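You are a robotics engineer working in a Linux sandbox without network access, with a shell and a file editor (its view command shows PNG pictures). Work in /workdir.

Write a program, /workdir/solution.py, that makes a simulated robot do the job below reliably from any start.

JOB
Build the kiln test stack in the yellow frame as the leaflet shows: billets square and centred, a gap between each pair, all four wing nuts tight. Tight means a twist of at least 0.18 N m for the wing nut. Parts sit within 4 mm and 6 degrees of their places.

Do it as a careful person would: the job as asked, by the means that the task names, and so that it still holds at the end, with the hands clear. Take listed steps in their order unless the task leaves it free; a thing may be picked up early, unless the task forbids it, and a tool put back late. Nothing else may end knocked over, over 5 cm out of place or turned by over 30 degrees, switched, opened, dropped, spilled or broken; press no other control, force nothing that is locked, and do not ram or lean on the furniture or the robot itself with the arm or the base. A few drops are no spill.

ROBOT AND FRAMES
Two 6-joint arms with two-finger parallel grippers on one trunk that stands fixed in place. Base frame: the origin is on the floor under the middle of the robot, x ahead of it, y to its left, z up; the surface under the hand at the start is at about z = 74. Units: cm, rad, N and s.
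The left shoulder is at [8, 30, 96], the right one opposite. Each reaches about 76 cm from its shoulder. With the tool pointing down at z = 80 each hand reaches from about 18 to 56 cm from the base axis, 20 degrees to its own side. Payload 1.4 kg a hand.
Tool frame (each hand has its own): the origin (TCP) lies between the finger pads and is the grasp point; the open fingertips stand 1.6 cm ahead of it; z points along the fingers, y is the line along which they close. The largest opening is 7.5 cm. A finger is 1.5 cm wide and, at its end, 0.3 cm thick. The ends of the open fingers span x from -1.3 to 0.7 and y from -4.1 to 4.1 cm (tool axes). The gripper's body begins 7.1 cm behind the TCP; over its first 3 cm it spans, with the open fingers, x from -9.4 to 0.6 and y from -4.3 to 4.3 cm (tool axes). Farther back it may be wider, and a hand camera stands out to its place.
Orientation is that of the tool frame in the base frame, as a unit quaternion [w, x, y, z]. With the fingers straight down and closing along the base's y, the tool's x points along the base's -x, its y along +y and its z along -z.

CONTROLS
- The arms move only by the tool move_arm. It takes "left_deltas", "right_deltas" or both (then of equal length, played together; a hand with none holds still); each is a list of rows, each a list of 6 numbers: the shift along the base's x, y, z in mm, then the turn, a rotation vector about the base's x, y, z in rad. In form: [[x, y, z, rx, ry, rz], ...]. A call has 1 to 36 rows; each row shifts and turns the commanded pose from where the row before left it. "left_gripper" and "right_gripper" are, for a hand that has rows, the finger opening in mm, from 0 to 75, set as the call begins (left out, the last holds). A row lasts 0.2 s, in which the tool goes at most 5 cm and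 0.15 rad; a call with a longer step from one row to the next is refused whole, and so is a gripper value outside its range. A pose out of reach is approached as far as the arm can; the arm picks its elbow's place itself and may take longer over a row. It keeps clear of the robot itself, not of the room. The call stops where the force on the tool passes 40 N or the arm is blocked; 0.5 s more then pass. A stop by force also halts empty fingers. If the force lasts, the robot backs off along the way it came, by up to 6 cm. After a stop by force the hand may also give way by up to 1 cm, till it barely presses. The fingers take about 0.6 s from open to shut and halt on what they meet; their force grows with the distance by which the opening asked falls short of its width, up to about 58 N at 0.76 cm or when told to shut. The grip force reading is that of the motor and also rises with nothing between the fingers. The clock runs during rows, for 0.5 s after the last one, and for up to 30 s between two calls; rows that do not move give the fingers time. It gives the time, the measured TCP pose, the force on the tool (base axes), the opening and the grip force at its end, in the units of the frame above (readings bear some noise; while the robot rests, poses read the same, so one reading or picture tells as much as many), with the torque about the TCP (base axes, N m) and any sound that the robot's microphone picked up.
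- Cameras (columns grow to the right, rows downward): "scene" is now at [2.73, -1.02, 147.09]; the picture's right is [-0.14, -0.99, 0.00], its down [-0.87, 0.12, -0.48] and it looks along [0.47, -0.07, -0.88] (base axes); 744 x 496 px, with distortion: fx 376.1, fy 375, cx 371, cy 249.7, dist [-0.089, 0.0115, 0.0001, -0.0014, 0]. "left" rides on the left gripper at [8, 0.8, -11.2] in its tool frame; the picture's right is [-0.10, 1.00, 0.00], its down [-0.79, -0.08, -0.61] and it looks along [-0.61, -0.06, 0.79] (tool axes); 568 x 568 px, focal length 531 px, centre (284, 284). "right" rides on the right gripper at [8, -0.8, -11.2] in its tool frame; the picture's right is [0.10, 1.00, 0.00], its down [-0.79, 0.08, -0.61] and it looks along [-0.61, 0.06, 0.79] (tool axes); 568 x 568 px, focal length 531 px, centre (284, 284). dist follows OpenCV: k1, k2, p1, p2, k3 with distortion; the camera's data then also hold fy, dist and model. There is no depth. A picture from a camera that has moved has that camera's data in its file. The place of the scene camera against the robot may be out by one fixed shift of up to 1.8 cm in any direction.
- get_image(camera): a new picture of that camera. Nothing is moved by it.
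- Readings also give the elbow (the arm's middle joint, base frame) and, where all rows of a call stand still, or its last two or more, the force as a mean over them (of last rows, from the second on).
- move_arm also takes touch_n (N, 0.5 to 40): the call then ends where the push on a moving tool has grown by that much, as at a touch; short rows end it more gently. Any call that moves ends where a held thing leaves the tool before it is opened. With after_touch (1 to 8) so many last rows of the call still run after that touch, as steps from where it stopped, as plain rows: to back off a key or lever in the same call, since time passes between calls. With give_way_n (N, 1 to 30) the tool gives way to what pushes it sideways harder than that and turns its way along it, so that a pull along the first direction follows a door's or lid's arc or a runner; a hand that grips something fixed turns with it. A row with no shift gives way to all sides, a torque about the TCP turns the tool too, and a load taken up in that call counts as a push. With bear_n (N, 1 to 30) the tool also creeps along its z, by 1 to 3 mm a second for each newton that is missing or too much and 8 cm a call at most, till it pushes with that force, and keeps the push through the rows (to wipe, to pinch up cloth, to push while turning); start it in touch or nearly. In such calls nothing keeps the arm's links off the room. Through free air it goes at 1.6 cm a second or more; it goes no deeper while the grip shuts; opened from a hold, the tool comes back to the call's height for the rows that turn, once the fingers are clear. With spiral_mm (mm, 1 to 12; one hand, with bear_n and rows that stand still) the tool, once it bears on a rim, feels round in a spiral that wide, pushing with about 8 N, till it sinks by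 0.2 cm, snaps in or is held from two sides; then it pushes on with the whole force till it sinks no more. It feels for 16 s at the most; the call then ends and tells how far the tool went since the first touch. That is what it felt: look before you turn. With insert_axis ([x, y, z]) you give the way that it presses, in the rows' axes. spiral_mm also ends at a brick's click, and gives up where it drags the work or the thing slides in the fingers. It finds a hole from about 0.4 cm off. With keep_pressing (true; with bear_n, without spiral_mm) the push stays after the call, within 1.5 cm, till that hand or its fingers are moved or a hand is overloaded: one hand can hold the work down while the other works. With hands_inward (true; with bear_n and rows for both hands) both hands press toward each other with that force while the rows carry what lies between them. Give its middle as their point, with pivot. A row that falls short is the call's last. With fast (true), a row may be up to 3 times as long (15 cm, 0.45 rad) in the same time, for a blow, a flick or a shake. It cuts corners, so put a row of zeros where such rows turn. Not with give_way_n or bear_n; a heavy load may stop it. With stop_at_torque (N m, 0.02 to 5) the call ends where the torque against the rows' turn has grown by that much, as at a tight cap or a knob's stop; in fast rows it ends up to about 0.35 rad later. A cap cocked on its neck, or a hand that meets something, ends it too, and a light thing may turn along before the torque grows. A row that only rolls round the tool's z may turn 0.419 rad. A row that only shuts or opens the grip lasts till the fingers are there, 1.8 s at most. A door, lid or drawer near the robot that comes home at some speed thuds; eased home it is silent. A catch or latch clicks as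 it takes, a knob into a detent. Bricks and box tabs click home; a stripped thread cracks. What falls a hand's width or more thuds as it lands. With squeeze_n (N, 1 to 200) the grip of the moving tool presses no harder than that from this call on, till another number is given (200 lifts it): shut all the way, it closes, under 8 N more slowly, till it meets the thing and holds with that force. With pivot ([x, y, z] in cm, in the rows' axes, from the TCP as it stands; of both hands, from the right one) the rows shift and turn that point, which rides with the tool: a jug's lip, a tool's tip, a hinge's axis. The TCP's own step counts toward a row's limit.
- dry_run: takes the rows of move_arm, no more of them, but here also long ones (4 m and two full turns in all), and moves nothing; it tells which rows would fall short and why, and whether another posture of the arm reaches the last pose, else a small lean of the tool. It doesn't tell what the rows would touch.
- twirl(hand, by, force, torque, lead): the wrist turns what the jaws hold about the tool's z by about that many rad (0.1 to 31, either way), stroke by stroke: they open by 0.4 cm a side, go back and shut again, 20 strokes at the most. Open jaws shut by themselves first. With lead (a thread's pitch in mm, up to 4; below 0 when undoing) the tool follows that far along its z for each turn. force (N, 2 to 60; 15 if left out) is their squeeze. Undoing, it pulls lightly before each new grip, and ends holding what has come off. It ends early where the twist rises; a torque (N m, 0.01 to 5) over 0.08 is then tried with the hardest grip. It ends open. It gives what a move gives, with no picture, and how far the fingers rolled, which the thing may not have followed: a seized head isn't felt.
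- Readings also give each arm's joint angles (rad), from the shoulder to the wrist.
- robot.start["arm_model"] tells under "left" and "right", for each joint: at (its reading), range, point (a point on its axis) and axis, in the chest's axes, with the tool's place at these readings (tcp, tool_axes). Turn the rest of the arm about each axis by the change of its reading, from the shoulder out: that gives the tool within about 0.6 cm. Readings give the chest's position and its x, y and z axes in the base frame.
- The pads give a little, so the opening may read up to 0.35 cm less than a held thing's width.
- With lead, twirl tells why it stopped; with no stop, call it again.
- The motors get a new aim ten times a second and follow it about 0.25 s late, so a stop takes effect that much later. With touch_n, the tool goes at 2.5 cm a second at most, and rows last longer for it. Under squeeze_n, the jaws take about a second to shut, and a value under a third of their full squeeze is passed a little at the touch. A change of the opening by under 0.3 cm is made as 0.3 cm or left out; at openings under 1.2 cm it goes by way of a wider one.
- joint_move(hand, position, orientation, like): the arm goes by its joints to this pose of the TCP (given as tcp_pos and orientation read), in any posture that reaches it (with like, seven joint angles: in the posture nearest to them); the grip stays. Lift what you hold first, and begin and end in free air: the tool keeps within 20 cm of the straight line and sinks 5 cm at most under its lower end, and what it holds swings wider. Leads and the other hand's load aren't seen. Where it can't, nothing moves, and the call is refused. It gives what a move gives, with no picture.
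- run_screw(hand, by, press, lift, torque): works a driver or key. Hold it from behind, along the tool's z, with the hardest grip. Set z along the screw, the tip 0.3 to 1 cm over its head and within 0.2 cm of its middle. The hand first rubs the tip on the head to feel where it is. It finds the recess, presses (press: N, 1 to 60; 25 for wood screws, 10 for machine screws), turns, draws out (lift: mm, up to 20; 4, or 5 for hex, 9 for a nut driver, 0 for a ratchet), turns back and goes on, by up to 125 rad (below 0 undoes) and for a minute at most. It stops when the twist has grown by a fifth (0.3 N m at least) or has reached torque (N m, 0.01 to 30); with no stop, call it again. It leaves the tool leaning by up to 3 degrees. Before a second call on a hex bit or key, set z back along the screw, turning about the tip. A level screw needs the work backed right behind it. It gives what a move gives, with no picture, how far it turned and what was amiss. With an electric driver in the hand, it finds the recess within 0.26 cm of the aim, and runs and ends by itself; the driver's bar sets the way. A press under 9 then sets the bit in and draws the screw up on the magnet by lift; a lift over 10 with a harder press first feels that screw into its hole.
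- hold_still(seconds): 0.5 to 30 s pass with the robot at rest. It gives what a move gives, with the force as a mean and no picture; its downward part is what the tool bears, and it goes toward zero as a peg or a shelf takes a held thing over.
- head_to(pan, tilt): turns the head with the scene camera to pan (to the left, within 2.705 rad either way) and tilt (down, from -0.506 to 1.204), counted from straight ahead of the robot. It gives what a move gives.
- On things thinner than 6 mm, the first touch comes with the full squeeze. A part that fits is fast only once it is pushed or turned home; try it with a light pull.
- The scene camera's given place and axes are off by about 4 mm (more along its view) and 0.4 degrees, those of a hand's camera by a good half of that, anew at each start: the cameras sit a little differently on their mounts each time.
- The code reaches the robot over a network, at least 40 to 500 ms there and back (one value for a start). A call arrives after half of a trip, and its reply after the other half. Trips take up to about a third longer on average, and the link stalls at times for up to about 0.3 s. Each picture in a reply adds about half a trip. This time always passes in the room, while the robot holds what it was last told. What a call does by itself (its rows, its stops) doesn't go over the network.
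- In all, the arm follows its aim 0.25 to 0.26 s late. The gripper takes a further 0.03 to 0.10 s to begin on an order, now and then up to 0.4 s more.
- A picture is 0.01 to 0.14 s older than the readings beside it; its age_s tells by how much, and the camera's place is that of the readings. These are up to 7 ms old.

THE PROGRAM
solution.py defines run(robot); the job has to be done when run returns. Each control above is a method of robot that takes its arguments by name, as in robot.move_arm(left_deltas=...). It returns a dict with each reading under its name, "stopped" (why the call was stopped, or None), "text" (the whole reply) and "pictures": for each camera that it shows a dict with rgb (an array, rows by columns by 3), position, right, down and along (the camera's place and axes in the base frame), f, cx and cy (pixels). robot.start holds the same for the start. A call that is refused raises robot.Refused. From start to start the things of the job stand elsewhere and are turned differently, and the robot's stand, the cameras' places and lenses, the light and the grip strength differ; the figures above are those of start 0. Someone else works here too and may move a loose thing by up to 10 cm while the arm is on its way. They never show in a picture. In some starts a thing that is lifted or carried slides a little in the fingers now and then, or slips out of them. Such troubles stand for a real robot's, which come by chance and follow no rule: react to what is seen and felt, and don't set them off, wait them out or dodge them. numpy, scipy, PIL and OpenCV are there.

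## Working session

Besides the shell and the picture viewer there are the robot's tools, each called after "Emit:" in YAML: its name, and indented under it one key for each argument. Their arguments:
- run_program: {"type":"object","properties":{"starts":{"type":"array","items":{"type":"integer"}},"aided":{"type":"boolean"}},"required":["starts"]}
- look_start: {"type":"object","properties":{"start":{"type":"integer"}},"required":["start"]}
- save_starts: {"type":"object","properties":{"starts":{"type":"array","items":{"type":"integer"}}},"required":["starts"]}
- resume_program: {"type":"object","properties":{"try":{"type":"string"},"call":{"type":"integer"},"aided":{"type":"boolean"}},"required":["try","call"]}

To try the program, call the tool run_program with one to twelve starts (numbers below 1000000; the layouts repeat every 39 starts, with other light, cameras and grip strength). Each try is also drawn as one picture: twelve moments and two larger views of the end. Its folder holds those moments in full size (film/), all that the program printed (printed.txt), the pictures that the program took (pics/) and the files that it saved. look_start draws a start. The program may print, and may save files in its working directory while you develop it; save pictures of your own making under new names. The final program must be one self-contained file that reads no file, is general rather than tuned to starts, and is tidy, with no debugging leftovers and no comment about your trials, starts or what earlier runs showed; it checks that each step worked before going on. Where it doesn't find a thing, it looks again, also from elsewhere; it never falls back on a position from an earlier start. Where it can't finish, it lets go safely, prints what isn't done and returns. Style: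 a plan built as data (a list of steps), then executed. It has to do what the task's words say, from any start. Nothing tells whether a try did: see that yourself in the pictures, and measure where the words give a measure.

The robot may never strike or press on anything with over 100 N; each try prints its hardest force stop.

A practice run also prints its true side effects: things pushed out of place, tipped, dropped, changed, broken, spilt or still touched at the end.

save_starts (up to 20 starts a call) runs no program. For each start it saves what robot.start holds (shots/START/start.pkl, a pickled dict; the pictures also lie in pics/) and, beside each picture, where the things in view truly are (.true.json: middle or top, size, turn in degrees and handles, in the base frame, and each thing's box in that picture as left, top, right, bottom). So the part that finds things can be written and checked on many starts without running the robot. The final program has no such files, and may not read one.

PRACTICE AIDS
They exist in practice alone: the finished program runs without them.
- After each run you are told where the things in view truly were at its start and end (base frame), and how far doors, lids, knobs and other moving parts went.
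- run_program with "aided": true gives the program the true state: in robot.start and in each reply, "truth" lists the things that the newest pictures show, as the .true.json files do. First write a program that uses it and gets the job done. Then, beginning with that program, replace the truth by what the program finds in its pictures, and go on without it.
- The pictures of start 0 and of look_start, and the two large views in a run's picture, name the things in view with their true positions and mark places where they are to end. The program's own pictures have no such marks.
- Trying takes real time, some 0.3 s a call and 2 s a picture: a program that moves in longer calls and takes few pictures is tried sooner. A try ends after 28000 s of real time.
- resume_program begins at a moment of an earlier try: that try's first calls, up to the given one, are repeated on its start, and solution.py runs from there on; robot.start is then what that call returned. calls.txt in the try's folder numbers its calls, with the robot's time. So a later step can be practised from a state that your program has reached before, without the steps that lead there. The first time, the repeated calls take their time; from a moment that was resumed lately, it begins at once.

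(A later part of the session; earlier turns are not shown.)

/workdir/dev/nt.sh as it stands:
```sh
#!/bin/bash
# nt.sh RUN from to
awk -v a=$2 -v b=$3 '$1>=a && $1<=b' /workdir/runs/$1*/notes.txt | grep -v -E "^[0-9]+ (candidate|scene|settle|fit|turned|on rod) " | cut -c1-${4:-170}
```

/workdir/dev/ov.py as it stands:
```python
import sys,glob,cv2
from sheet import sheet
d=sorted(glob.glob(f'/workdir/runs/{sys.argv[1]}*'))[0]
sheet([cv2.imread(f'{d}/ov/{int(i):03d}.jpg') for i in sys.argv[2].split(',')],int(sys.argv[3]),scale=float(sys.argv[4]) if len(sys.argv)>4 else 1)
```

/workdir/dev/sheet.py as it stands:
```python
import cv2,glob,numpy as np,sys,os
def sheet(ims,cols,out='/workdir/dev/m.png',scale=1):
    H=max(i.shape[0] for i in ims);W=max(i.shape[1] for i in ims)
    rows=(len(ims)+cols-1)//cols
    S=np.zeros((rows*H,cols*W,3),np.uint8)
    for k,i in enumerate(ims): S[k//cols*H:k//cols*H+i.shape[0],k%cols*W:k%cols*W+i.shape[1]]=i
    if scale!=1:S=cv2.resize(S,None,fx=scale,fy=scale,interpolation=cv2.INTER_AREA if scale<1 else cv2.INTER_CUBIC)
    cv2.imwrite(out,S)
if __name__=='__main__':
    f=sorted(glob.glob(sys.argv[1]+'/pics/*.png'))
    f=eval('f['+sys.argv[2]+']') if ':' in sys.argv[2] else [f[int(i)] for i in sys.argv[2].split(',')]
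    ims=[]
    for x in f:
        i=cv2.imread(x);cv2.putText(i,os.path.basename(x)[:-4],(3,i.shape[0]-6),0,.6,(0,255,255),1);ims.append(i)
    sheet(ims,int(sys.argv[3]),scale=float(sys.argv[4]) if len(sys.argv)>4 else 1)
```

Emit:
run_program:
  starts: [231,232,233,234,235,236,237,238,239,240,241,264]

```text
start 231: the program ran to its end; ended at 2019 s after 959 calls; force stops 0; side effects: none; picture: runs/045_start231/film.png
truly, at the start (base frame, cm): red-ended billet middle [30.6, 8.1, 75.5], turned 5.0 degrees; red-ended billet middle [35.0, -36.0, 75.5], turned -6.0 degrees; drilled sticker middle [38.2, 41.7, 74.8], turned -70.0 degrees; drilled sticker middle [48.0, -37.0, 74.8], turned -1.0 degrees; green-ended billet middle [34.3, -26.4, 75.2], turned -4.0 degrees; green-ended billet middle [33.8, 26.9, 75.2], turned 0.0 degrees; drilled sticker middle [52.5, 16.7, 74.8], turned -13.0 degrees; drilled sticker middle [59.2, -44.1, 74.8], turned -157.0 degrees; blue-ended billet middle [34.4, 18.9, 74.9], turned -2.0 degrees; blue-ended billet middle [31.6, -45.4, 74.9], turned 2.0 degrees; clamp bar middle [51.9, -13.7, 74.9], turned 2.0 degrees; clamp bar middle [59.5, -1.5, 74.9], turned 175.0 degrees; wing nut middle [33.3, 33.3, 75.1], turned -3.0 degrees; wing nut middle [47.5, 31.9, 75.1], turned -11.0 degrees; wing nut middle [25.1, -55.8, 75.1], turned -28.0 degrees; wing nut middle [41.9, -56.1, 74.8], turned 119.0 degrees
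truly, at the end (base frame, cm): red-ended billet middle [34.5, -10.0, 78.1], turned 90.0 degrees; red-ended billet middle [41.9, -10.2, 78.1], turned 89.0 degrees; drilled sticker middle [37.9, -3.1, 84.4], turned -90.0 degrees; drilled sticker middle [38.0, -17.1, 80.4], turned -90.0 degrees; green-ended billet middle [41.6, -10.1, 82.4], turned 90.0 degrees; green-ended billet middle [34.4, -9.9, 82.4], turned -90.0 degrees; drilled sticker middle [38.0, -3.0, 80.4], turned -90.0 degrees; drilled sticker middle [38.0, -17.1, 84.4], turned -90.0 degrees; blue-ended billet middle [34.3, -9.9, 86.1], turned -90.0 degrees; blue-ended billet middle [41.7, -10.1, 86.1], turned 90.0 degrees; clamp bar middle [38.0, -17.0, 87.9], turned -90.0 degrees; clamp bar middle [37.9, -3.1, 87.9], turned 90.0 degrees; wing nut middle [29.8, -3.0, 89.8], turned 85.0 degrees; wing nut middle [46.2, -3.0, 89.9], turned -129.0 degrees; wing nut middle [29.8, -17.0, 89.9], turned 68.0 degrees; wing nut middle [46.2, -17.0, 89.9], turned 29.0 degrees
thread on a sticker: the sticker isn't where it was
tighten a wing nut: the fingers don't sit square on the wing nut
done
cpu 81 s, mem 292 MB

start 232: the program ran to its end; ended at 2656 s after 1187 calls; force stops 0; side effects: none; picture: runs/045_start232/film.png
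truly, at the start (base frame, cm): red-ended billet middle [44.6, 12.5, 75.5], turned -5.0 degrees; red-ended billet middle [44.1, -30.9, 75.5], turned 1.0 degrees; drilled sticker middle [59.5, 24.5, 74.8], turned -2.0 degrees; drilled sticker middle [57.4, -38.1, 74.8], turned 0.0 degrees; green-ended billet middle [43.5, -23.0, 75.2], turned 1.0 degrees; green-ended billet middle [40.9, 30.4, 75.2], turned 9.0 degrees; drilled sticker middle [71.3, 30.1, 74.8], turned -42.0 degrees; drilled sticker middle [66.6, -23.6, 74.8], turned 27.0 degrees; blue-ended billet middle [44.3, 21.2, 74.9], turned 0.0 degrees; blue-ended billet middle [43.8, -41.8, 74.9], turned -5.0 degrees; clamp bar middle [63.2, -1.6, 74.9], turned 5.0 degrees; clamp bar middle [70.4, -0.4, 74.9], turned -176.0 degrees; wing nut middle [48.3, 44.7, 74.8], turned -150.0 degrees; wing nut middle [39.4, 40.8, 75.1], turned -1.0 degrees; wing nut middle [35.6, -49.7, 74.8], turned -142.0 degrees; wing nut middle [49.4, -53.6, 74.8], turned 59.0 degrees
truly, at the end (base frame, cm): red-ended billet middle [44.4, -4.9, 78.1], turned -90.0 degrees; drilled sticker middle [47.9, 1.9, 84.4], turned -90.0 degrees; drilled sticker middle [47.9, 2.1, 80.4], turned 90.0 degrees; green-ended billet middle [51.7, -5.2, 82.4], turned 90.0 degrees; green-ended billet middle [44.2, -4.8, 82.4], turned -90.0 degrees; drilled sticker middle [47.9, -12.1, 84.3], turned -90.0 degrees; drilled sticker middle [48.1, -11.9, 80.4], turned 90.0 degrees; blue-ended billet middle [44.4, -4.9, 86.0], turned -90.0 degrees; blue-ended billet middle [51.8, -4.9, 86.1], turned 90.0 degrees; clamp bar middle [47.9, 1.9, 87.9], turned 90.0 degrees; clamp bar middle [48.1, -12.1, 87.8], turned -90.0 degrees; wing nut middle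 [39.8, 2.0, 89.8], turned -98.0 degrees; wing nut middle [56.2, 2.0, 89.9], turned -87.0 degrees; wing nut middle [39.8, -12.0, 89.8], turned 139.0 degrees; wing nut middle [56.2, -12.0, 89.9], turned 111.0 degrees
tighten a wing nut: the fingers don't sit square on the wing nut
done
cpu 101 s, mem 299 MB

start 233: the program ran to its end; ended at 2320 s after 1104 calls; force stops 0; side effects: none; picture: runs/045_start233/film.png
truly, at the start (base frame, cm): red-ended billet middle [34.2, 22.5, 75.5], turned 7.0 degrees; red-ended billet middle [30.2, -20.9, 75.5], turned 5.0 degrees; drilled sticker middle [48.0, 32.0, 74.8], turned 1.0 degrees; drilled sticker middle [49.8, -22.6, 74.8], turned 0.0 degrees; green-ended billet middle [31.1, -12.3, 75.2], turned 4.0 degrees; green-ended billet middle [31.8, 39.1, 75.2], turned 3.0 degrees; drilled sticker middle [64.6, 43.7, 74.8], turned 71.0 degrees; drilled sticker middle [57.8, -16.8, 74.8], turned 164.0 degrees; blue-ended billet middle [32.7, 31.5, 74.9], turned -1.0 degrees; blue-ended billet middle [32.6, -29.3, 74.9], turned -3.0 degrees; clamp bar middle [53.0, 6.7, 74.9], turned -4.0 degrees; clamp bar middle [60.1, 13.3, 74.9], turned -11.0 degrees; wing nut middle [22.4, 48.7, 74.8], turned -56.0 degrees; wing nut middle [40.2, 50.3, 74.8], turned -111.0 degrees; wing nut middle [24.3, -36.3, 75.1], turned -16.0 degrees; wing nut middle [41.0, -38.5, 74.8], turned -27.0 degrees
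truly, at the end (base frame, cm): red-ended billet middle [34.2, 5.0, 78.1], turned 90.0 degrees; drilled sticker middle [37.9, 12.0, 80.4], turned -90.0 degrees; drilled sticker middle [38.0, -1.9, 80.4], turned -90.0 degrees; green-ended billet middle [34.3, 5.1, 82.3], turned -90.0 degrees; green-ended billet middle [41.5, 5.0, 82.4], turned -90.0 degrees; drilled sticker middle [38.0, -2.1, 84.3], turned 90.0 degrees; drilled sticker middle [38.0, 12.1, 84.3], turned 90.0 degrees; blue-ended billet middle [41.8, 5.2, 86.0], turned -90.0 degrees; blue-ended billet middle [34.3, 5.2, 86.0], turned 90.0 degrees; clamp bar middle [37.9, 11.9, 87.8], turned 90.0 degrees; clamp bar middle [38.0, -2.1, 87.8], turned 90.0 degrees; wing nut middle [29.8, 12.0, 89.8], turned 168.0 degrees; wing nut middle [46.2, 12.0, 89.8], turned 13.0 degrees; wing nut middle [29.8, -2.0, 89.8], turned 155.0 degrees; wing nut middle [46.2, -2.0, 89.9], turned 127.0 degrees
done
cpu 88 s, mem 291 MB

start 234: the program ran to its end; ended at 2023 s after 898 calls; force stops 0; side effects: none; picture: runs/045_start234/film.png
truly, at the start (base frame, cm): red-ended billet middle [32.0, 7.5, 75.5], turned 10.0 degrees; red-ended billet middle [34.4, -36.1, 75.5], turned 1.0 degrees; drilled sticker middle [48.9, 15.4, 74.8], turned -2.0 degrees; drilled sticker middle [51.6, -31.9, 74.8], turned -158.0 degrees; green-ended billet middle [31.9, -26.4, 75.2], turned -2.0 degrees; green-ended billet middle [33.9, 25.5, 75.2], turned 12.0 degrees; drilled sticker middle [65.3, 19.7, 74.8], turned -108.0 degrees; drilled sticker middle [61.2, -32.6, 74.8], turned -2.0 degrees; blue-ended billet middle [35.0, 16.1, 74.9], turned 0.0 degrees; blue-ended billet middle [37.5, -46.1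, 74.9], turned 3.0 degrees; clamp bar middle [53.5, -10.7, 74.9], turned 3.0 degrees; clamp bar middle [60.6, -4.3, 74.9], turned -3.0 degrees; wing nut middle [27.3, 35.6, 74.8], turned -12.0 degrees; wing nut middle [52.9, 36.2, 74.8], turned -112.0 degrees; wing nut middle [24.2, -54.9, 74.8], turned 59.0 degrees; wing nut middle [38.5, -52.4, 75.1], turned -8.0 degrees
truly, at the end (base frame, cm): red-ended billet middle [34.4, -10.2, 78.1], turned 90.0 degrees; red-ended billet middle [41.7, -9.9, 78.1], turned 91.0 degrees; drilled sticker middle [37.9, -3.0, 80.4], turned 90.0 degrees; drilled sticker middle [38.0, -17.0, 80.4], turned -90.0 degrees; green-ended billet middle [41.7, -9.9, 82.4], turned 90.0 degrees; green-ended billet middle [34.4, -10.1, 82.3], turned -90.0 degrees; drilled sticker middle [38.0, -3.1, 84.3], turned -90.0 degrees; drilled sticker middle [38.0, -17.0, 84.3], turned 90.0 degrees; blue-ended billet middle [34.4, -10.1, 86.0], turned -90.0 degrees; blue-ended billet middle [41.7, -10.1, 86.0], turned 90.0 degrees; clamp bar middle [38.0, -3.1, 87.8], turned -90.0 degrees; clamp bar middle [38.0, -17.1, 87.8], turned 90.0 degrees; wing nut middle [29.8, -3.0, 89.8], turned 155.0 degrees; wing nut middle [46.2, -3.0, 89.9], turned 51.0 degrees; wing nut middle [29.8, -17.0, 89.8], turned -87.0 degrees; wing nut middle [46.2, -17.0, 89.9], turned 107.0 degrees
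done
cpu 80 s, mem 289 MB

start 235: the program ran to its end; ended at 2348 s after 1490 calls; force stops 0; side effects: none; picture: runs/045_start235/film.png
truly, at the start (base frame, cm): red-ended billet middle [32.1, 3.4, 75.5], turned 1.0 degrees; red-ended billet middle [32.6, -40.5, 75.5], turned 0.0 degrees; drilled sticker middle [47.2, 13.5, 74.8], turned 4.0 degrees; drilled sticker middle [47.9, -45.7, 74.8], turned 2.0 degrees; green-ended billet middle [34.2, -31.6, 75.2], turned -4.0 degrees; green-ended billet middle [33.3, 20.3, 75.2], turned 9.0 degrees; drilled sticker middle [60.7, 16.8, 74.8], turned -12.0 degrees; drilled sticker middle [54.1, -46.1, 74.8], turned -8.0 degrees; blue-ended billet middle [33.8, 10.8, 74.9], turned -3.0 degrees; blue-ended billet middle [31.5, -50.4, 74.9], turned 0.0 degrees; clamp bar middle [53.2, -16.2, 74.9], turned -3.0 degrees; clamp bar middle [57.7, -15.0, 74.9], turned 0.0 degrees; wing nut middle [36.0, 34.1, 74.8], turned 56.0 degrees; wing nut middle [43.5, 28.6, 75.1], turned -9.0 degrees; wing nut middle [33.3, -59.4, 74.8], turned -13.0 degrees
truly, at the end (base frame, cm): red-ended billet middle [34.2, -15.1, 78.1], turned 90.0 degrees; red-ended billet middle [41.8, -15.1, 78.1], turned 90.0 degrees; drilled sticker middle [38.0, -7.9, 84.4], turned 90.0 degrees; drilled sticker middle [37.9, -8.1, 80.4], turned 90.0 degrees; green-ended billet middle [41.6, -15.0, 82.4], turned 90.0 degrees; green-ended billet middle [34.2, -15.0, 82.4], turned -90.0 degrees; drilled sticker middle [37.9, -21.9, 84.4], turned 90.0 degrees; drilled sticker middle [37.9, -22.0, 80.4], turned 90.0 degrees; blue-ended billet middle [34.3, -14.9, 86.1], turned -90.0 degrees; blue-ended billet middle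 [41.8, -15.0, 86.1], turned 90.0 degrees; clamp bar middle [38.0, -22.1, 87.9], turned -90.0 degrees; clamp bar middle [37.9, -7.9, 87.9], turned -90.0 degrees; wing nut middle [36.0, 34.1, 74.8], turned 56.0 degrees; wing nut middle [43.5, 28.6, 75.1], turned -9.0 degrees; wing nut middle [33.3, -59.4, 74.8], turned -13.0 degrees; wing nut middle [46.6, -59.2, 74.8], turned -20.0 degrees
thread on a bar: the bar's holes don't find the rods
thread on a bar: the bar's holes don't find the rods
thread on a bar: the bar isn't where it was
thread on a bar: no loose bar is in sight
thread on a bar: no loose bar is in sight
thread on a bar: no loose bar is in sight
thread on a bar: no loose bar is in sight
thread on a bar: the bar's holes don't find the rods
thread on a bar: the bar's holes don't find the rods
thread on a bar: the bar's holes don't find the rods
Not done: thread on a bar, and the 13 steps after it.
cpu 251 s, mem 419 MB

start 236: the program ran to its end; ended at 1970 s after 716 calls; force stops 0; side effects: none; picture: runs/045_start236/film.png
truly, at the start (base frame, cm): red-ended billet middle [43.0, 26.5, 75.5], turned 4.0 degrees; red-ended billet middle [42.4, -17.0, 75.5], turned 4.0 degrees; drilled sticker middle [52.4, 44.1, 74.8], turned 7.0 degrees; drilled sticker middle [39.8, -42.0, 74.8], turned 105.0 degrees; green-ended billet middle [37.6, -6.7, 75.2], turned 4.0 degrees; green-ended billet middle [36.2, 45.6, 75.2], turned 2.0 degrees; drilled sticker middle [59.9, 39.9, 74.8], turned 5.0 degrees; drilled sticker middle [72.0, -21.5, 74.8], turned -33.0 degrees; blue-ended billet middle [37.3, 37.2, 74.9], turned 7.0 degrees; blue-ended billet middle [48.7, -25.7, 74.9], turned -7.0 degrees; clamp bar middle [58.0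, 12.1, 74.9], turned -9.0 degrees; clamp bar middle [66.3, 11.6, 74.9], turned -178.0 degrees; wing nut middle [28.0, 55.3, 75.1], turned -5.0 degrees; wing nut middle [34.3, 55.9, 75.1], turned -25.0 degrees; wing nut middle [27.9, -26.2, 75.1], turned -23.0 degrees; wing nut middle [52.7, -33.4, 75.1], turned -5.0 degrees
truly, at the end (base frame, cm): red-ended billet middle [46.7, 10.2, 78.1], turned -90.0 degrees; red-ended billet middle [39.0, 9.9, 78.1], turned 90.0 degrees; drilled sticker middle [42.9, 17.1, 80.4], turned -90.0 degrees; drilled sticker middle [42.9, 3.0, 80.4], turned 90.0 degrees; green-ended billet middle [39.3, 10.1, 82.4], turned 90.0 degrees; green-ended billet middle [46.8, 10.1, 82.4], turned -90.0 degrees; drilled sticker middle [43.1, 17.1, 84.4], turned -90.0 degrees; drilled sticker middle [42.9, 3.1, 84.4], turned -90.0 degrees; blue-ended billet middle [56.9, 7.4, 80.1], turned -6.0 degrees; blue-ended billet middle [39.0, 10.3, 86.1], turned 88.0 degrees; clamp bar middle [41.8, 12.8, 87.9], turned 59.0 degrees; clamp bar middle [66.9, 11.6, 74.9], turned -175.0 degrees; wing nut middle [28.0, 55.3, 75.1], turned -5.0 degrees; wing nut middle [34.3, 55.9, 75.1], turned -25.0 degrees; wing nut middle [27.9, -26.2, 75.1], turned -23.0 degrees; wing nut middle [52.7, -33.4, 75.1], turned -5.0 degrees
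thread on a bar: the bar's holes don't find the rods
thread on a bar: the bar isn't where it was
thread on a bar: the blue isn't where it was
thread on a bar: no loose blue is in sight
thread on a bar: need at least one array to concatenate
Traceback (most recent call last):
  File "/workdir/dev/kiln.py", line 452, in __init__
    points, tangents = thing.shape.outline(local_eye, step)
                       ~~~~~~~~~~~~~~~~~~~^^^^^^^^^^^^^^^^^
  File "/workdir/dev/kiln.py", line 201, in outline
    return np.vstack(points), np.vstack(tangents)
           ~~~~~~~~~^^^^^^^^
ValueError: need at least one array to concatenate
thread on a bar: the blue doesn't show in the fingers
thread on a bar: no loose blue is in sight
thread on a bar: no loose blue is in sight
thread on a bar: no loose blue is in sight
thread on a bar: no loose blue is in sight
Not done: thread on a bar, and the 14 steps after it.
cpu 370 s, mem 410 MB

start 237: the program ran to its end; ended at 2179 s after 1137 calls; force stops 0; side effects: none; picture: runs/045_start237/film.png
truly, at the start (base frame, cm): red-ended billet middle [44.0, 12.1, 75.5], turned -1.0 degrees; red-ended billet middle [41.5, -31.4, 75.5], turned 2.0 degrees; drilled sticker middle [58.0, 23.6, 74.8], turned -2.0 degrees; drilled sticker middle [48.9, -17.8, 74.8], turned 90.0 degrees; green-ended billet middle [44.5, -23.7, 75.2], turned 3.0 degrees; green-ended billet middle [40.1, 29.4, 75.2], turned 3.0 degrees; drilled sticker middle [72.9, 28.2, 74.8], turned -133.0 degrees; drilled sticker middle [64.0, -38.8, 74.8], turned -59.0 degrees; blue-ended billet middle [42.6, 21.5, 74.9], turned -2.0 degrees; blue-ended billet middle [41.3, -42.0, 74.9], turned 2.0 degrees; clamp bar middle [63.0, -11.5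, 74.9], turned 1.0 degrees; clamp bar middle [70.4, -1.8, 74.9], turned 173.0 degrees; wing nut middle [56.4, 42.5, 74.8], turned -94.0 degrees; wing nut middle [45.9, 37.1, 75.1], turned 27.0 degrees; wing nut middle [36.9, -48.6, 74.8], turned -88.0 degrees; wing nut middle [49.0, -52.4, 74.8], turned 136.0 degrees
truly, at the end (base frame, cm): red-ended billet middle [44.4, -5.1, 78.1], turned -90.0 degrees; drilled sticker middle [48.0, 2.0, 80.4], turned 90.0 degrees; drilled sticker middle [48.0, -12.0, 84.3], turned 90.0 degrees; green-ended billet middle [51.7, -5.1, 82.4], turned 90.0 degrees; green-ended billet middle [44.4, -4.8, 82.4], turned -90.0 degrees; drilled sticker middle [48.1, 2.0, 84.4], turned -90.0 degrees; drilled sticker middle [48.0, -12.0, 80.4], turned -90.0 degrees; blue-ended billet middle [44.4, -4.9, 86.0], turned -90.0 degrees; blue-ended billet middle [51.8, -5.1, 86.1], turned 90.0 degrees; clamp bar middle [48.1, 1.9, 87.8], turned -90.0 degrees; clamp bar middle [48.0, -12.1, 87.8], turned 90.0 degrees; wing nut middle [39.8, 2.0, 89.8], turned -157.0 degrees; wing nut middle [56.2, 2.0, 89.9], turned 60.0 degrees; wing nut middle [56.2, -12.0, 89.9], turned 109.0 degrees; wing nut middle [39.8, -12.0, 89.8], turned -52.0 degrees
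thread on a sticker: the sticker isn't where it was
done
cpu 95 s, mem 292 MB

start 238: the program ran to its end; ended at 1927 s after 855 calls; force stops 0; side effects: none; picture: runs/045_start238/film.png
truly, at the start (base frame, cm): red-ended billet middle [30.0, 13.1, 75.5], turned 2.0 degrees; red-ended billet middle [29.8, -29.8, 75.5], turned -1.0 degrees; drilled sticker middle [43.5, 22.1, 74.8], turned -2.0 degrees; drilled sticker middle [43.4, -29.6, 74.8], turned 1.0 degrees; green-ended billet middle [27.8, -21.0, 75.2], turned -9.0 degrees; green-ended billet middle [29.5, 29.5, 75.2], turned 3.0 degrees; drilled sticker middle [56.0, 27.9, 74.8], turned 129.0 degrees; drilled sticker middle [61.4, -36.7, 74.8], turned 47.0 degrees; blue-ended billet middle [28.9, 22.2, 74.9], turned 0.0 degrees; blue-ended billet middle [26.6, -39.6, 74.9], turned -5.0 degrees; clamp bar middle [48.0, -15.7, 74.9], turned -178.0 degrees; clamp bar middle [54.0, -5.2, 74.9], turned 6.0 degrees; wing nut middle [23.3, 39.8, 74.8], turned 103.0 degrees; wing nut middle [42.1, 36.6, 74.8], turned 152.0 degrees; wing nut middle [27.7, -50.6, 74.8], turned 41.0 degrees; wing nut middle [39.0, -47.6, 75.1], turned -8.0 degrees
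truly, at the end (base frame, cm): red-ended billet middle [29.3, -4.9, 78.1], turned -90.0 degrees; drilled sticker middle [33.0, -12.1, 84.4], turned 90.0 degrees; drilled sticker middle [33.0, 2.1, 80.4], turned -90.0 degrees; green-ended billet middle [29.2, -5.0, 82.4], turned 90.0 degrees; green-ended billet middle [36.7, -4.8, 82.4], turned -90.0 degrees; drilled sticker middle [33.0, 2.0, 84.4], turned 90.0 degrees; drilled sticker middle [32.9, -11.9, 80.4], turned 90.0 degrees; blue-ended billet middle [36.7, -4.8, 86.1], turned -90.0 degrees; blue-ended billet middle [29.3, -5.0, 86.0], turned 90.0 degrees; clamp bar middle [33.0, -12.1, 87.8], turned 90.0 degrees; clamp bar middle [32.9, 2.0, 87.9], turned -90.0 degrees; wing nut middle [24.8, 2.0, 89.8], turned -119.0 degrees; wing nut middle [41.2, 2.0, 89.9], turned 55.0 degrees; wing nut middle [24.8, -12.0, 89.8], turned 20.0 degrees; wing nut middle [41.2, -12.0, 89.9], turned 118.0 degrees; steel tray middle [30.0, 86.0, 75.2], turned -90.0 degrees
lay a red billet: there is no room for the fingers at the red
done
cpu 74 s, mem 262 MB

start 239: the program ran to its end; ended at 2361 s after 1281 calls; force stops 0; side effects: none; picture: runs/045_start239/film.png
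truly, at the start (base frame, cm): red-ended billet middle [40.3, 27.1, 75.5], turned 3.0 degrees; red-ended billet middle [36.7, -17.2, 75.5], turned -3.0 degrees; drilled sticker middle [44.2, 57.3, 74.8], turned 89.0 degrees; drilled sticker middle [53.4, -17.6, 74.8], turned -1.0 degrees; green-ended billet middle [36.2, -8.4, 75.2], turned -7.0 degrees; green-ended billet middle [37.8, 46.0, 75.2], turned 9.0 degrees; drilled sticker middle [62.7, 41.8, 74.8], turned -166.0 degrees; drilled sticker middle [68.8, -26.7, 74.8], turned -146.0 degrees; blue-ended billet middle [39.3, 36.5, 74.9], turned 5.0 degrees; blue-ended billet middle [39.7, -26.5, 74.9], turned 5.0 degrees; clamp bar middle [57.3, 10.0, 74.9], turned -4.0 degrees; clamp bar middle [63.0, 6.9, 74.9], turned -1.0 degrees; wing nut middle [36.9, 53.3, 75.1], turned -6.0 degrees; wing nut middle [52.6, 43.9, 75.1], turned -38.0 degrees; wing nut middle [27.8, -36.5, 74.8], turned -62.0 degrees; wing nut middle [55.2, -35.4, 74.8], turned -77.0 degrees
truly, at the end (base frame, cm): red-ended billet middle [39.4, 10.1, 78.1], turned 90.0 degrees; drilled sticker middle [43.0, 16.9, 80.4], turned 90.0 degrees; drilled sticker middle [43.0, 2.9, 80.4], turned -90.0 degrees; green-ended billet middle [39.3, 9.9, 82.3], turned 90.0 degrees; green-ended billet middle [46.6, 10.1, 82.4], turned -90.0 degrees; drilled sticker middle [42.9, 3.0, 84.3], turned 90.0 degrees; drilled sticker middle [43.0, 17.0, 84.3], turned -90.0 degrees; blue-ended billet middle [46.9, 10.2, 86.1], turned -90.0 degrees; blue-ended billet middle [39.4, 10.0, 86.0], turned 90.0 degrees; clamp bar middle [43.1, 2.9, 87.8], turned -90.0 degrees; clamp bar middle [43.1, 17.0, 87.8], turned -90.0 degrees; wing nut middle [34.8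, 17.0, 89.8], turned -10.0 degrees; wing nut middle [51.2, 17.0, 89.9], turned -106.0 degrees; wing nut middle [34.8, 3.0, 89.8], turned 80.0 degrees; wing nut middle [51.2, 3.0, 89.9], turned -120.0 degrees
done
cpu 108 s, mem 284 MB

start 240: the program ran to its end; ended at 2120 s after 993 calls; force stops 0; side effects: none; picture: runs/045_start240/film.png
truly, at the start (base frame, cm): red-ended billet middle [36.3, 12.5, 75.5], turned 0.0 degrees; red-ended billet middle [38.9, -31.5, 75.5], turned 3.0 degrees; drilled sticker middle [52.0, 26.3, 74.8], turned -11.0 degrees; drilled sticker middle [53.7, -33.1, 74.8], turned -1.0 degrees; green-ended billet middle [37.2, -23.4, 75.2], turned 5.0 degrees; green-ended billet middle [37.1, 29.3, 75.2], turned 2.0 degrees; drilled sticker middle [59.6, 21.0, 74.8], turned 172.0 degrees; drilled sticker middle [58.3, -28.8, 74.8], turned -1.0 degrees; blue-ended billet middle [36.0, 19.4, 74.9], turned 0.0 degrees; blue-ended billet middle [37.9, -41.1, 74.9], turned -2.0 degrees; clamp bar middle [56.6, -2.9, 74.9], turned 0.0 degrees; clamp bar middle [63.4, -17.5, 74.9], turned -1.0 degrees; wing nut middle [35.2, 37.2, 74.8], turned -151.0 degrees; wing nut middle [42.9, 41.0, 74.8], turned 31.0 degrees; wing nut middle [46.9, -51.8, 75.1], turned 4.0 degrees; wing nut middle [34.2, -47.9, 74.8], turned -133.0 degrees
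truly, at the end (base frame, cm): red-ended billet middle [39.3, -5.1, 78.1], turned -90.0 degrees; red-ended billet middle [46.6, -5.0, 78.1], turned 90.0 degrees; drilled sticker middle [43.1, 2.0, 80.4], turned -90.0 degrees; drilled sticker middle [43.0, -12.0, 80.4], turned -90.0 degrees; green-ended billet middle [46.9, -5.0, 82.4], turned 90.0 degrees; green-ended billet middle [39.3, -5.0, 82.3], turned -90.0 degrees; drilled sticker middle [43.0, -12.1, 84.3], turned -90.0 degrees; drilled sticker middle [43.1, 2.0, 84.4], turned -90.0 degrees; blue-ended billet middle [46.7, -4.9, 86.0], turned -90.0 degrees; blue-ended billet middle [39.3, -5.0, 86.0], turned 90.0 degrees; clamp bar middle [43.1, 1.9, 87.8], turned -90.0 degrees; clamp bar middle [43.0, -12.0, 87.8], turned -90.0 degrees; wing nut middle [51.2, 2.0, 89.9], turned 52.0 degrees; wing nut middle [34.8, 2.0, 89.8], turned 170.0 degrees; wing nut middle [34.8, -12.0, 89.8], turned -90.0 degrees; wing nut middle [51.2, -12.0, 89.9], turned -68.0 degrees
lay a blue billet: the blue slipped out of the fingers
lay a blue billet: the blue slipped out of the fingers
thread on a bar: the bar isn't where it was
done
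cpu 90 s, mem 296 MB

start 241: the program ran to its end; ended at 2698 s after 1192 calls; force stops 0; side effects: none; picture: runs/045_start241/film.png
truly, at the start (base frame, cm): red-ended billet middle [35.4, 2.7, 75.5], turned 2.0 degrees; red-ended billet middle [39.2, -41.6, 75.5], turned -4.0 degrees; drilled sticker middle [52.7, 12.5, 74.8], turned 1.0 degrees; drilled sticker middle [54.2, -45.4, 74.8], turned 1.0 degrees; green-ended billet middle [39.1, -32.6, 75.2], turned -4.0 degrees; green-ended billet middle [37.6, 20.6, 75.2], turned 5.0 degrees; drilled sticker middle [59.0, 11.8, 74.8], turned 178.0 degrees; drilled sticker middle [70.8, -51.1, 74.8], turned 20.0 degrees; blue-ended billet middle [36.9, 12.0, 74.9], turned 1.0 degrees; blue-ended billet middle [40.2, -50.7, 74.9], turned 0.0 degrees; clamp bar middle [57.7, -11.1, 74.9], turned 4.0 degrees; clamp bar middle [63.2, -21.2, 74.9], turned -2.0 degrees; wing nut middle [28.6, 32.3, 74.8], turned -163.0 degrees; wing nut middle [50.5, 30.7, 74.8], turned 90.0 degrees; wing nut middle [37.2, -61.4, 74.8], turned 98.0 degrees; wing nut middle [50.3, -59.7, 75.1], turned -24.0 degrees
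truly, at the end (base frame, cm): red-ended billet middle [39.5, -15.0, 78.1], turned -90.0 degrees; red-ended billet middle [46.6, -15.1, 78.1], turned 90.0 degrees; drilled sticker middle [42.9, -22.1, 80.4], turned 90.0 degrees; drilled sticker middle [43.0, -8.0, 80.4], turned 90.0 degrees; green-ended billet middle [46.8, -14.9, 82.4], turned 90.0 degrees; green-ended billet middle [39.5, -15.0, 82.3], turned -90.0 degrees; drilled sticker middle [43.1, -8.1, 84.3], turned -90.0 degrees; drilled sticker middle [43.1, -21.9, 84.3], turned 90.0 degrees; blue-ended billet middle [39.4, -14.9, 86.0], turned -90.0 degrees; blue-ended billet middle [46.7, -15.1, 86.0], turned 91.0 degrees; clamp bar middle [43.0, -22.1, 87.8], turned 90.0 degrees; clamp bar middle [42.9, -8.1, 87.8], turned -90.0 degrees; wing nut middle [51.2, -8.0, 89.8], turned -139.0 degrees; wing nut middle [34.8, -8.0, 89.8], turned 129.0 degrees; wing nut middle [34.8, -22.0, 89.8], turned -76.0 degrees; wing nut middle [51.2, -22.0, 89.9], turned -81.0 degrees
set on a wing nut: the fingers missed the nut
done
cpu 110 s, mem 322 MB

start 264: the program ran to its end; ended at 1947 s after 856 calls; force stops 0; side effects: none; picture: runs/045_start264/film.png
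truly, at the start (base frame, cm): red-ended billet middle [27.4, 13.5, 75.5], turned 1.0 degrees; red-ended billet middle [26.9, -31.8, 75.5], turned 5.0 degrees; drilled sticker middle [42.4, 36.3, 74.8], turned 3.0 degrees; drilled sticker middle [41.1, -29.8, 74.8], turned 0.0 degrees; green-ended billet middle [25.2, -22.5, 75.2], turned 0.0 degrees; green-ended billet middle [25.2, 28.7, 75.2], turned -1.0 degrees; drilled sticker middle [59.4, 28.8, 74.8], turned -99.0 degrees; drilled sticker middle [58.5, -36.1, 74.8], turned 31.0 degrees; blue-ended billet middle [28.5, 21.5, 74.9], turned -2.0 degrees; blue-ended billet middle [27.5, -39.8, 74.9], turned 0.0 degrees; clamp bar middle [47.4, -11.8, 74.9], turned 0.0 degrees; clamp bar middle [52.1, -13.9, 74.9], turned 177.0 degrees; wing nut middle [23.0, 37.9, 75.1], turned -30.0 degrees; wing nut middle [35.6, 36.7, 75.1], turned -30.0 degrees; wing nut middle [29.4, -52.4, 75.1], turned -26.0 degrees; wing nut middle [47.3, -34.3, 74.8], turned -82.0 degrees
truly, at the end (base frame, cm): red-ended billet middle [29.3, -5.2, 78.1], turned 90.0 degrees; drilled sticker middle [32.9, 1.9, 84.4], turned -90.0 degrees; drilled sticker middle [33.0, -12.1, 80.4], turned -90.0 degrees; green-ended billet middle [36.7, -5.1, 82.4], turned 89.0 degrees; green-ended billet middle [29.5, -5.0, 82.4], turned -90.0 degrees; drilled sticker middle [33.1, -12.1, 84.4], turned -90.0 degrees; drilled sticker middle [32.9, 2.1, 80.4], turned 90.0 degrees; blue-ended billet middle [36.8, -4.8, 86.1], turned -90.0 degrees; blue-ended billet middle [29.3, -4.9, 86.0], turned 90.0 degrees; clamp bar middle [33.0, -12.0, 87.9], turned -90.0 degrees; clamp bar middle [33.0, 1.9, 87.8], turned 90.0 degrees; wing nut middle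 [24.8, 2.0, 89.8], turned -47.0 degrees; wing nut middle [41.2, 2.0, 89.9], turned -72.0 degrees; wing nut middle [24.8, -12.0, 89.8], turned -45.0 degrees; wing nut middle [41.2, -12.0, 89.9], turned -58.0 degrees
lay a red billet: the red isn't where it was
lay a red billet: the arm was stopped on its way
lay a green billet: the green isn't where it was
done
cpu 89 s, mem 287 MB
```

```bash
cd /workdir/dev; grep -n -E "STEP 1[45]|TROUBLE" ../runs/045_start235/notes.txt ../runs/045_start236/notes.txt | cut -c1-140; 
```

```text
../runs/045_start235/notes.txt:403:357 STEP 14 thread on a bar
../runs/045_start235/notes.txt:425:379 STEP 15 thread on a bar
../runs/045_start235/notes.txt:524:535 TROUBLE thread on a bar the bar's holes don't find the rods
../runs/045_start235/notes.txt:601:679 TROUBLE thread on a bar the bar's holes don't find the rods
../runs/045_start235/notes.txt:607:688 TROUBLE thread on a bar the bar isn't where it was
../runs/045_start235/notes.txt:798:708 TROUBLE thread on a bar no loose bar is in sight
../runs/045_start235/notes.txt:968:737 TROUBLE thread on a bar no loose bar is in sight
../runs/045_start235/notes.txt:1131:771 TROUBLE thread on a bar no loose bar is in sight
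../runs/045_start235/notes.txt:1392:793 TROUBLE thread on a bar no loose bar is in sight
../runs/045_start235/notes.txt:1692:1107 TROUBLE thread on a bar the bar's holes don't find the rods
../runs/045_start235/notes.txt:1810:1297 TROUBLE thread on a bar the bar's holes don't find the rods
../runs/045_start235/notes.txt:1939:1484 TROUBLE thread on a bar the bar's holes don't find the rods
../runs/045_start236/notes.txt:408:334 STEP 14 thread on a bar
../runs/045_start236/notes.txt:524:494 TROUBLE thread on a bar the bar's holes don't find the rods
../runs/045_start236/notes.txt:542:504 TROUBLE thread on a bar the bar isn't where it was
../runs/045_start236/notes.txt:687:531 TROUBLE thread on a bar the blue isn't where it was
../runs/045_start236/notes.txt:951:566 TROUBLE thread on a bar no loose blue is in sight
../runs/045_start236/notes.txt:1099:587 TROUBLE thread on a bar need at least one array to concatenate
../runs/045_start236/notes.txt:1239:619 TROUBLE thread on a bar the blue doesn't show in the fingers
../runs/045_start236/notes.txt:1549:640 TROUBLE thread on a bar no loose blue is in sight
../runs/045_start236/notes.txt:1855:660 TROUBLE thread on a bar no loose blue is in sight
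../runs/045_start236/notes.txt:2182:686 TROUBLE thread on a bar no loose blue is in sight
../runs/045_start236/notes.txt:2504:712 TROUBLE thread on a bar no loose blue is in sight
```

```bash
cd /workdir/dev; bash nt.sh 045_start235 379 470 130 | head -70
```

```text
379 found bar True [39.79 -8.08 87.84] 0.37 <88>
379 placed bar [0.30 0.13 -0.06] 0.22
379 CHECKPOINT 14 call 379 t 661.50
379 STEP 15 thread on a bar
379 move bar right 1.45 [54.65 -17.81] [-0.49 0.00 0.95] 0.66 3.90
381 found bar True [54.74 -16.51 74.90] 86.94 <89>
384 closed 2.17 [-1.70 -1.50 2.60]
386 held bar (0.94 168) [0.16 0.00 -0.10 | -0.2 -0.3 -0.2] <90>
388 held bar (0.94 168) [-0.01 -0.01 0.00 | -0.1 0.1 0.0] <91>
392 held bar (0.93 167) [-0.01 -0.00 0.01 | -0.2 0.0 0.0] <92>
397 dipped [-0.03 0.01 -1.01 | -2.1 1.7 0.2] [0.60 -1.10 -2.60]
398 held bar (0.93 166) [-0.00 -0.00 0.00 | -0.2 0.0 0.0] <93>
398 heights [-0.76 -1.24] [-0.03 0.01 -1.00 | -2.3 1.7 0.3]
399 down [-0.01 0.07 -0.01 | -0.3 0.1 0.2] [-0.60 -0.60 -0.30]
402 found bar True [40.00 -22.12 87.82] 0.61 <94>
402 placed bar [0.47 0.09 -0.08] 0.46
402 move bar right 0.63 [40.00 -22.12] [-0.49 0.00 0.95] 0.66 3.90
404 found bar True [40.15 -22.16 87.76] 0.61 <95>
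407 closed 2.17 [0.50 0.30 1.30]
409 held bar (0.87 168) [-0.05 0.01 0.07 | -0.1 -0.5 -0.2] <96>
411 held bar (0.87 167) [0.02 -0.00 -0.00 | -0.1 0.0 0.0] <97>
416 held bar (0.90 173) [0.01 0.00 -0.00 | -0.0 0.0 0.0] <98>
417 dipped [0.24 0.02 -0.15 | -0.4 0.3 -0.0] [-2.90 -1.30 3.90]
417 heights [-0.10 -0.20] [0.24 0.02 -0.15 | -0.4 0.3 -0.0]
423 dipped [0.29 0.17 -0.14 | -0.1 0.3 0.4] [-0.10 0.20 1.50]
423 heights [-0.10 -0.19] [0.29 0.17 -0.14 | -0.1 0.3 0.4]
429 dipped [0.22 -0.03 -0.13 | -0.6 0.2 0.1] [-2.00 0.00 2.70]
429 heights [-0.11 -0.16] [0.22 -0.03 -0.13 | -0.6 0.2 0.1]
435 dipped [0.22 -0.12 -0.16 | -1.0 0.2 -0.0] [-2.40 -0.30 1.20]
435 heights [-0.12 -0.19] [0.22 -0.12 -0.16 | -1.0 0.2 -0.0]
437 held bar (0.89 170) [0.04 -0.00 0.00 | -0.1 0.2 0.0] <99>
444 held bar (0.87 167) [-0.05 0.00 0.00 | 0.0 -0.0 0.0] <100>
451 held bar (0.87 168) [0.02 -0.00 -0.00 | -0.0 0.0 -0.0] <101>
452 dipped [0.03 -0.08 -0.15 | -0.5 0.2 -0.3] [-1.90 0.40 3.00]
452 heights [-0.12 -0.17] [0.03 -0.08 -0.15 | -0.5 0.2 -0.3]
458 dipped [0.04 0.16 -0.13 | -0.0 0.1 0.4] [-1.70 0.20 4.00]
458 heights [-0.12 -0.15] [0.04 0.16 -0.13 | -0.0 0.1 0.4]
464 dipped [-0.12 0.14 -0.13 | 0.3 0.2 -0.1] [-2.20 0.10 2.60]
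464 heights [-0.10 -0.15] [-0.12 0.14 -0.13 | 0.3 0.2 -0.1]
469 dipped [-0.14 0.01 -0.14 | -0.5 0.4 0.6] [-1.90 -0.70 2.90]
469 heights [-0.08 -0.20] [-0.14 0.01 -0.14 | -0.5 0.4 0.6]
```

```bash
cd /workdir/dev; bash nt.sh 045_start236 334 400 130 | head -60
```

```text
334 AUDIT 13 True [-3.74 0.05 -0.12] [3.71 0.23 0.02]
334 CHECKPOINT 13 call 334 t 755.90
334 STEP 14 thread on a bar
334 drag left 15.61 [59.88 21.19 75.80] 0.60 [0.25 15.26 -8.55 23.95]
336 found bar True [58.52 12.96 74.90] 80.53 <81>
339 poked [0.04 -0.05 -0.29 | -0.0 -0.0 0.1] [-1.10 0.70 1.50]
341 dragged [0.92 -0.76 -0.28 | -1.0 -2.0 -0.7] [2.30 -0.20 1.60] [0.25 15.26 -8.55 23.95]
342 expected [53.90 37.21] 108.33
344 survey ((bar [54.50 36.30] 105) (bar [66.80 12.60] 92) (nut [28.70 56.20] 0) (nut [28.40 -24.90] 0) (nut [35.10 56.70] 0) (nut
344 move bar left 1.13 [54.53 36.35] [0.49 -0.00 0.95] 0.66 3.90
346 found bar True [54.56 36.21 74.90] 104.86 <83>
351 closed 2.15 [0.10 -0.90 0.70]
353 held bar (0.88 167) [-0.05 0.02 0.04 | -0.0 -0.4 0.3] <84>
355 held bar (0.90 168) [-0.13 0.00 0.06 | 0.0 0.3 -0.2] <85>
358 held bar (0.90 167) [-0.00 0.00 0.00 | 0.2 -0.0 0.0] <86>
359 dipped [-0.18 -0.09 -0.98 | 0.2 2.0 0.1] [1.30 0.80 -0.70]
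360 held bar (0.91 170) [-0.00 0.00 0.00 | 0.2 0.0 0.0] <87>
360 heights [-1.27 -0.69] [-0.18 -0.08 -0.98 | 0.4 2.0 0.1]
361 down [0.16 0.02 1.43 | 0.1 -0.9 0.0] [-5.40 0.30 10.70]
364 found bar False [43.57 17.95 87.90] 179.83 <88>
366 overseen bar (0.73 141) [0.90 0.29 0.00 | -0.0 0.0 0.2] <89>
366 placed bar [0.90 0.29 0.00] 0.23
366 move bar left 1.59 [44.47 18.24] [0.49 -0.00 0.95] 0.66 3.90
368 found bar True [45.49 17.81 88.33] 179.84 <90>
373 closed 2.15 [0.80 -0.80 0.20]
375 held bar (0.35 64) [-0.06 0.01 0.26 | -0.1 -3.8 -0.2] <91>
375 held bar (0.58 120) [0.07 -0.02 1.00 | -0.0 0.5 0.0] <92>
375 held bar (0.50 81) [-2.89 0.00 0.53 | -0.1 -5.7 -0.2] <93>
377 held bar (0.55 120) [0.01 0.00 0.00 | -0.1 -0.0 0.0] <94>
377 held bar (0.73 152) [-0.48 -0.03 -0.04 | -0.2 0.2 -0.2] <95>
377 held bar (0.83 157) [-0.99 -0.01 -0.00 | 0.0 0.1 -0.0] <96>
382 held bar (0.72 149) [-0.02 -0.00 -0.00 | -0.0 0.0 -0.0] <97>
382 held bar (0.82 153) [-0.57 0.02 0.02 | -0.3 -0.2 0.1] <98>
387 held bar (0.83 154) [-0.01 0.00 0.00 | 0.1 0.0 -0.0] <99>
388 dipped [0.02 0.00 -0.06 | 0.9 -0.8 0.0] [-2.30 0.50 1.90]
388 heights [0.05 -0.17] [0.02 0.00 -0.06 | 0.9 -0.8 0.0]
392 dipped [0.04 -0.17 -0.08 | 0.9 -0.8 -0.0] [-1.60 1.30 3.10]
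392 heights [0.04 -0.19] [0.04 -0.17 -0.08 | 0.9 -0.8 -0.0]
398 dipped [0.10 -0.05 -0.11 | -0.0 -0.5 -0.2] [-0.70 0.20 -0.90]
398 heights [-0.05 -0.18] [0.10 -0.05 -0.11 | -0.0 -0.5 -0.2]
```

```bash
cd /workdir/dev; python ov.py 045_start236 86,87,88,89,90,92 3 0.8
```

```text
(no output)
```

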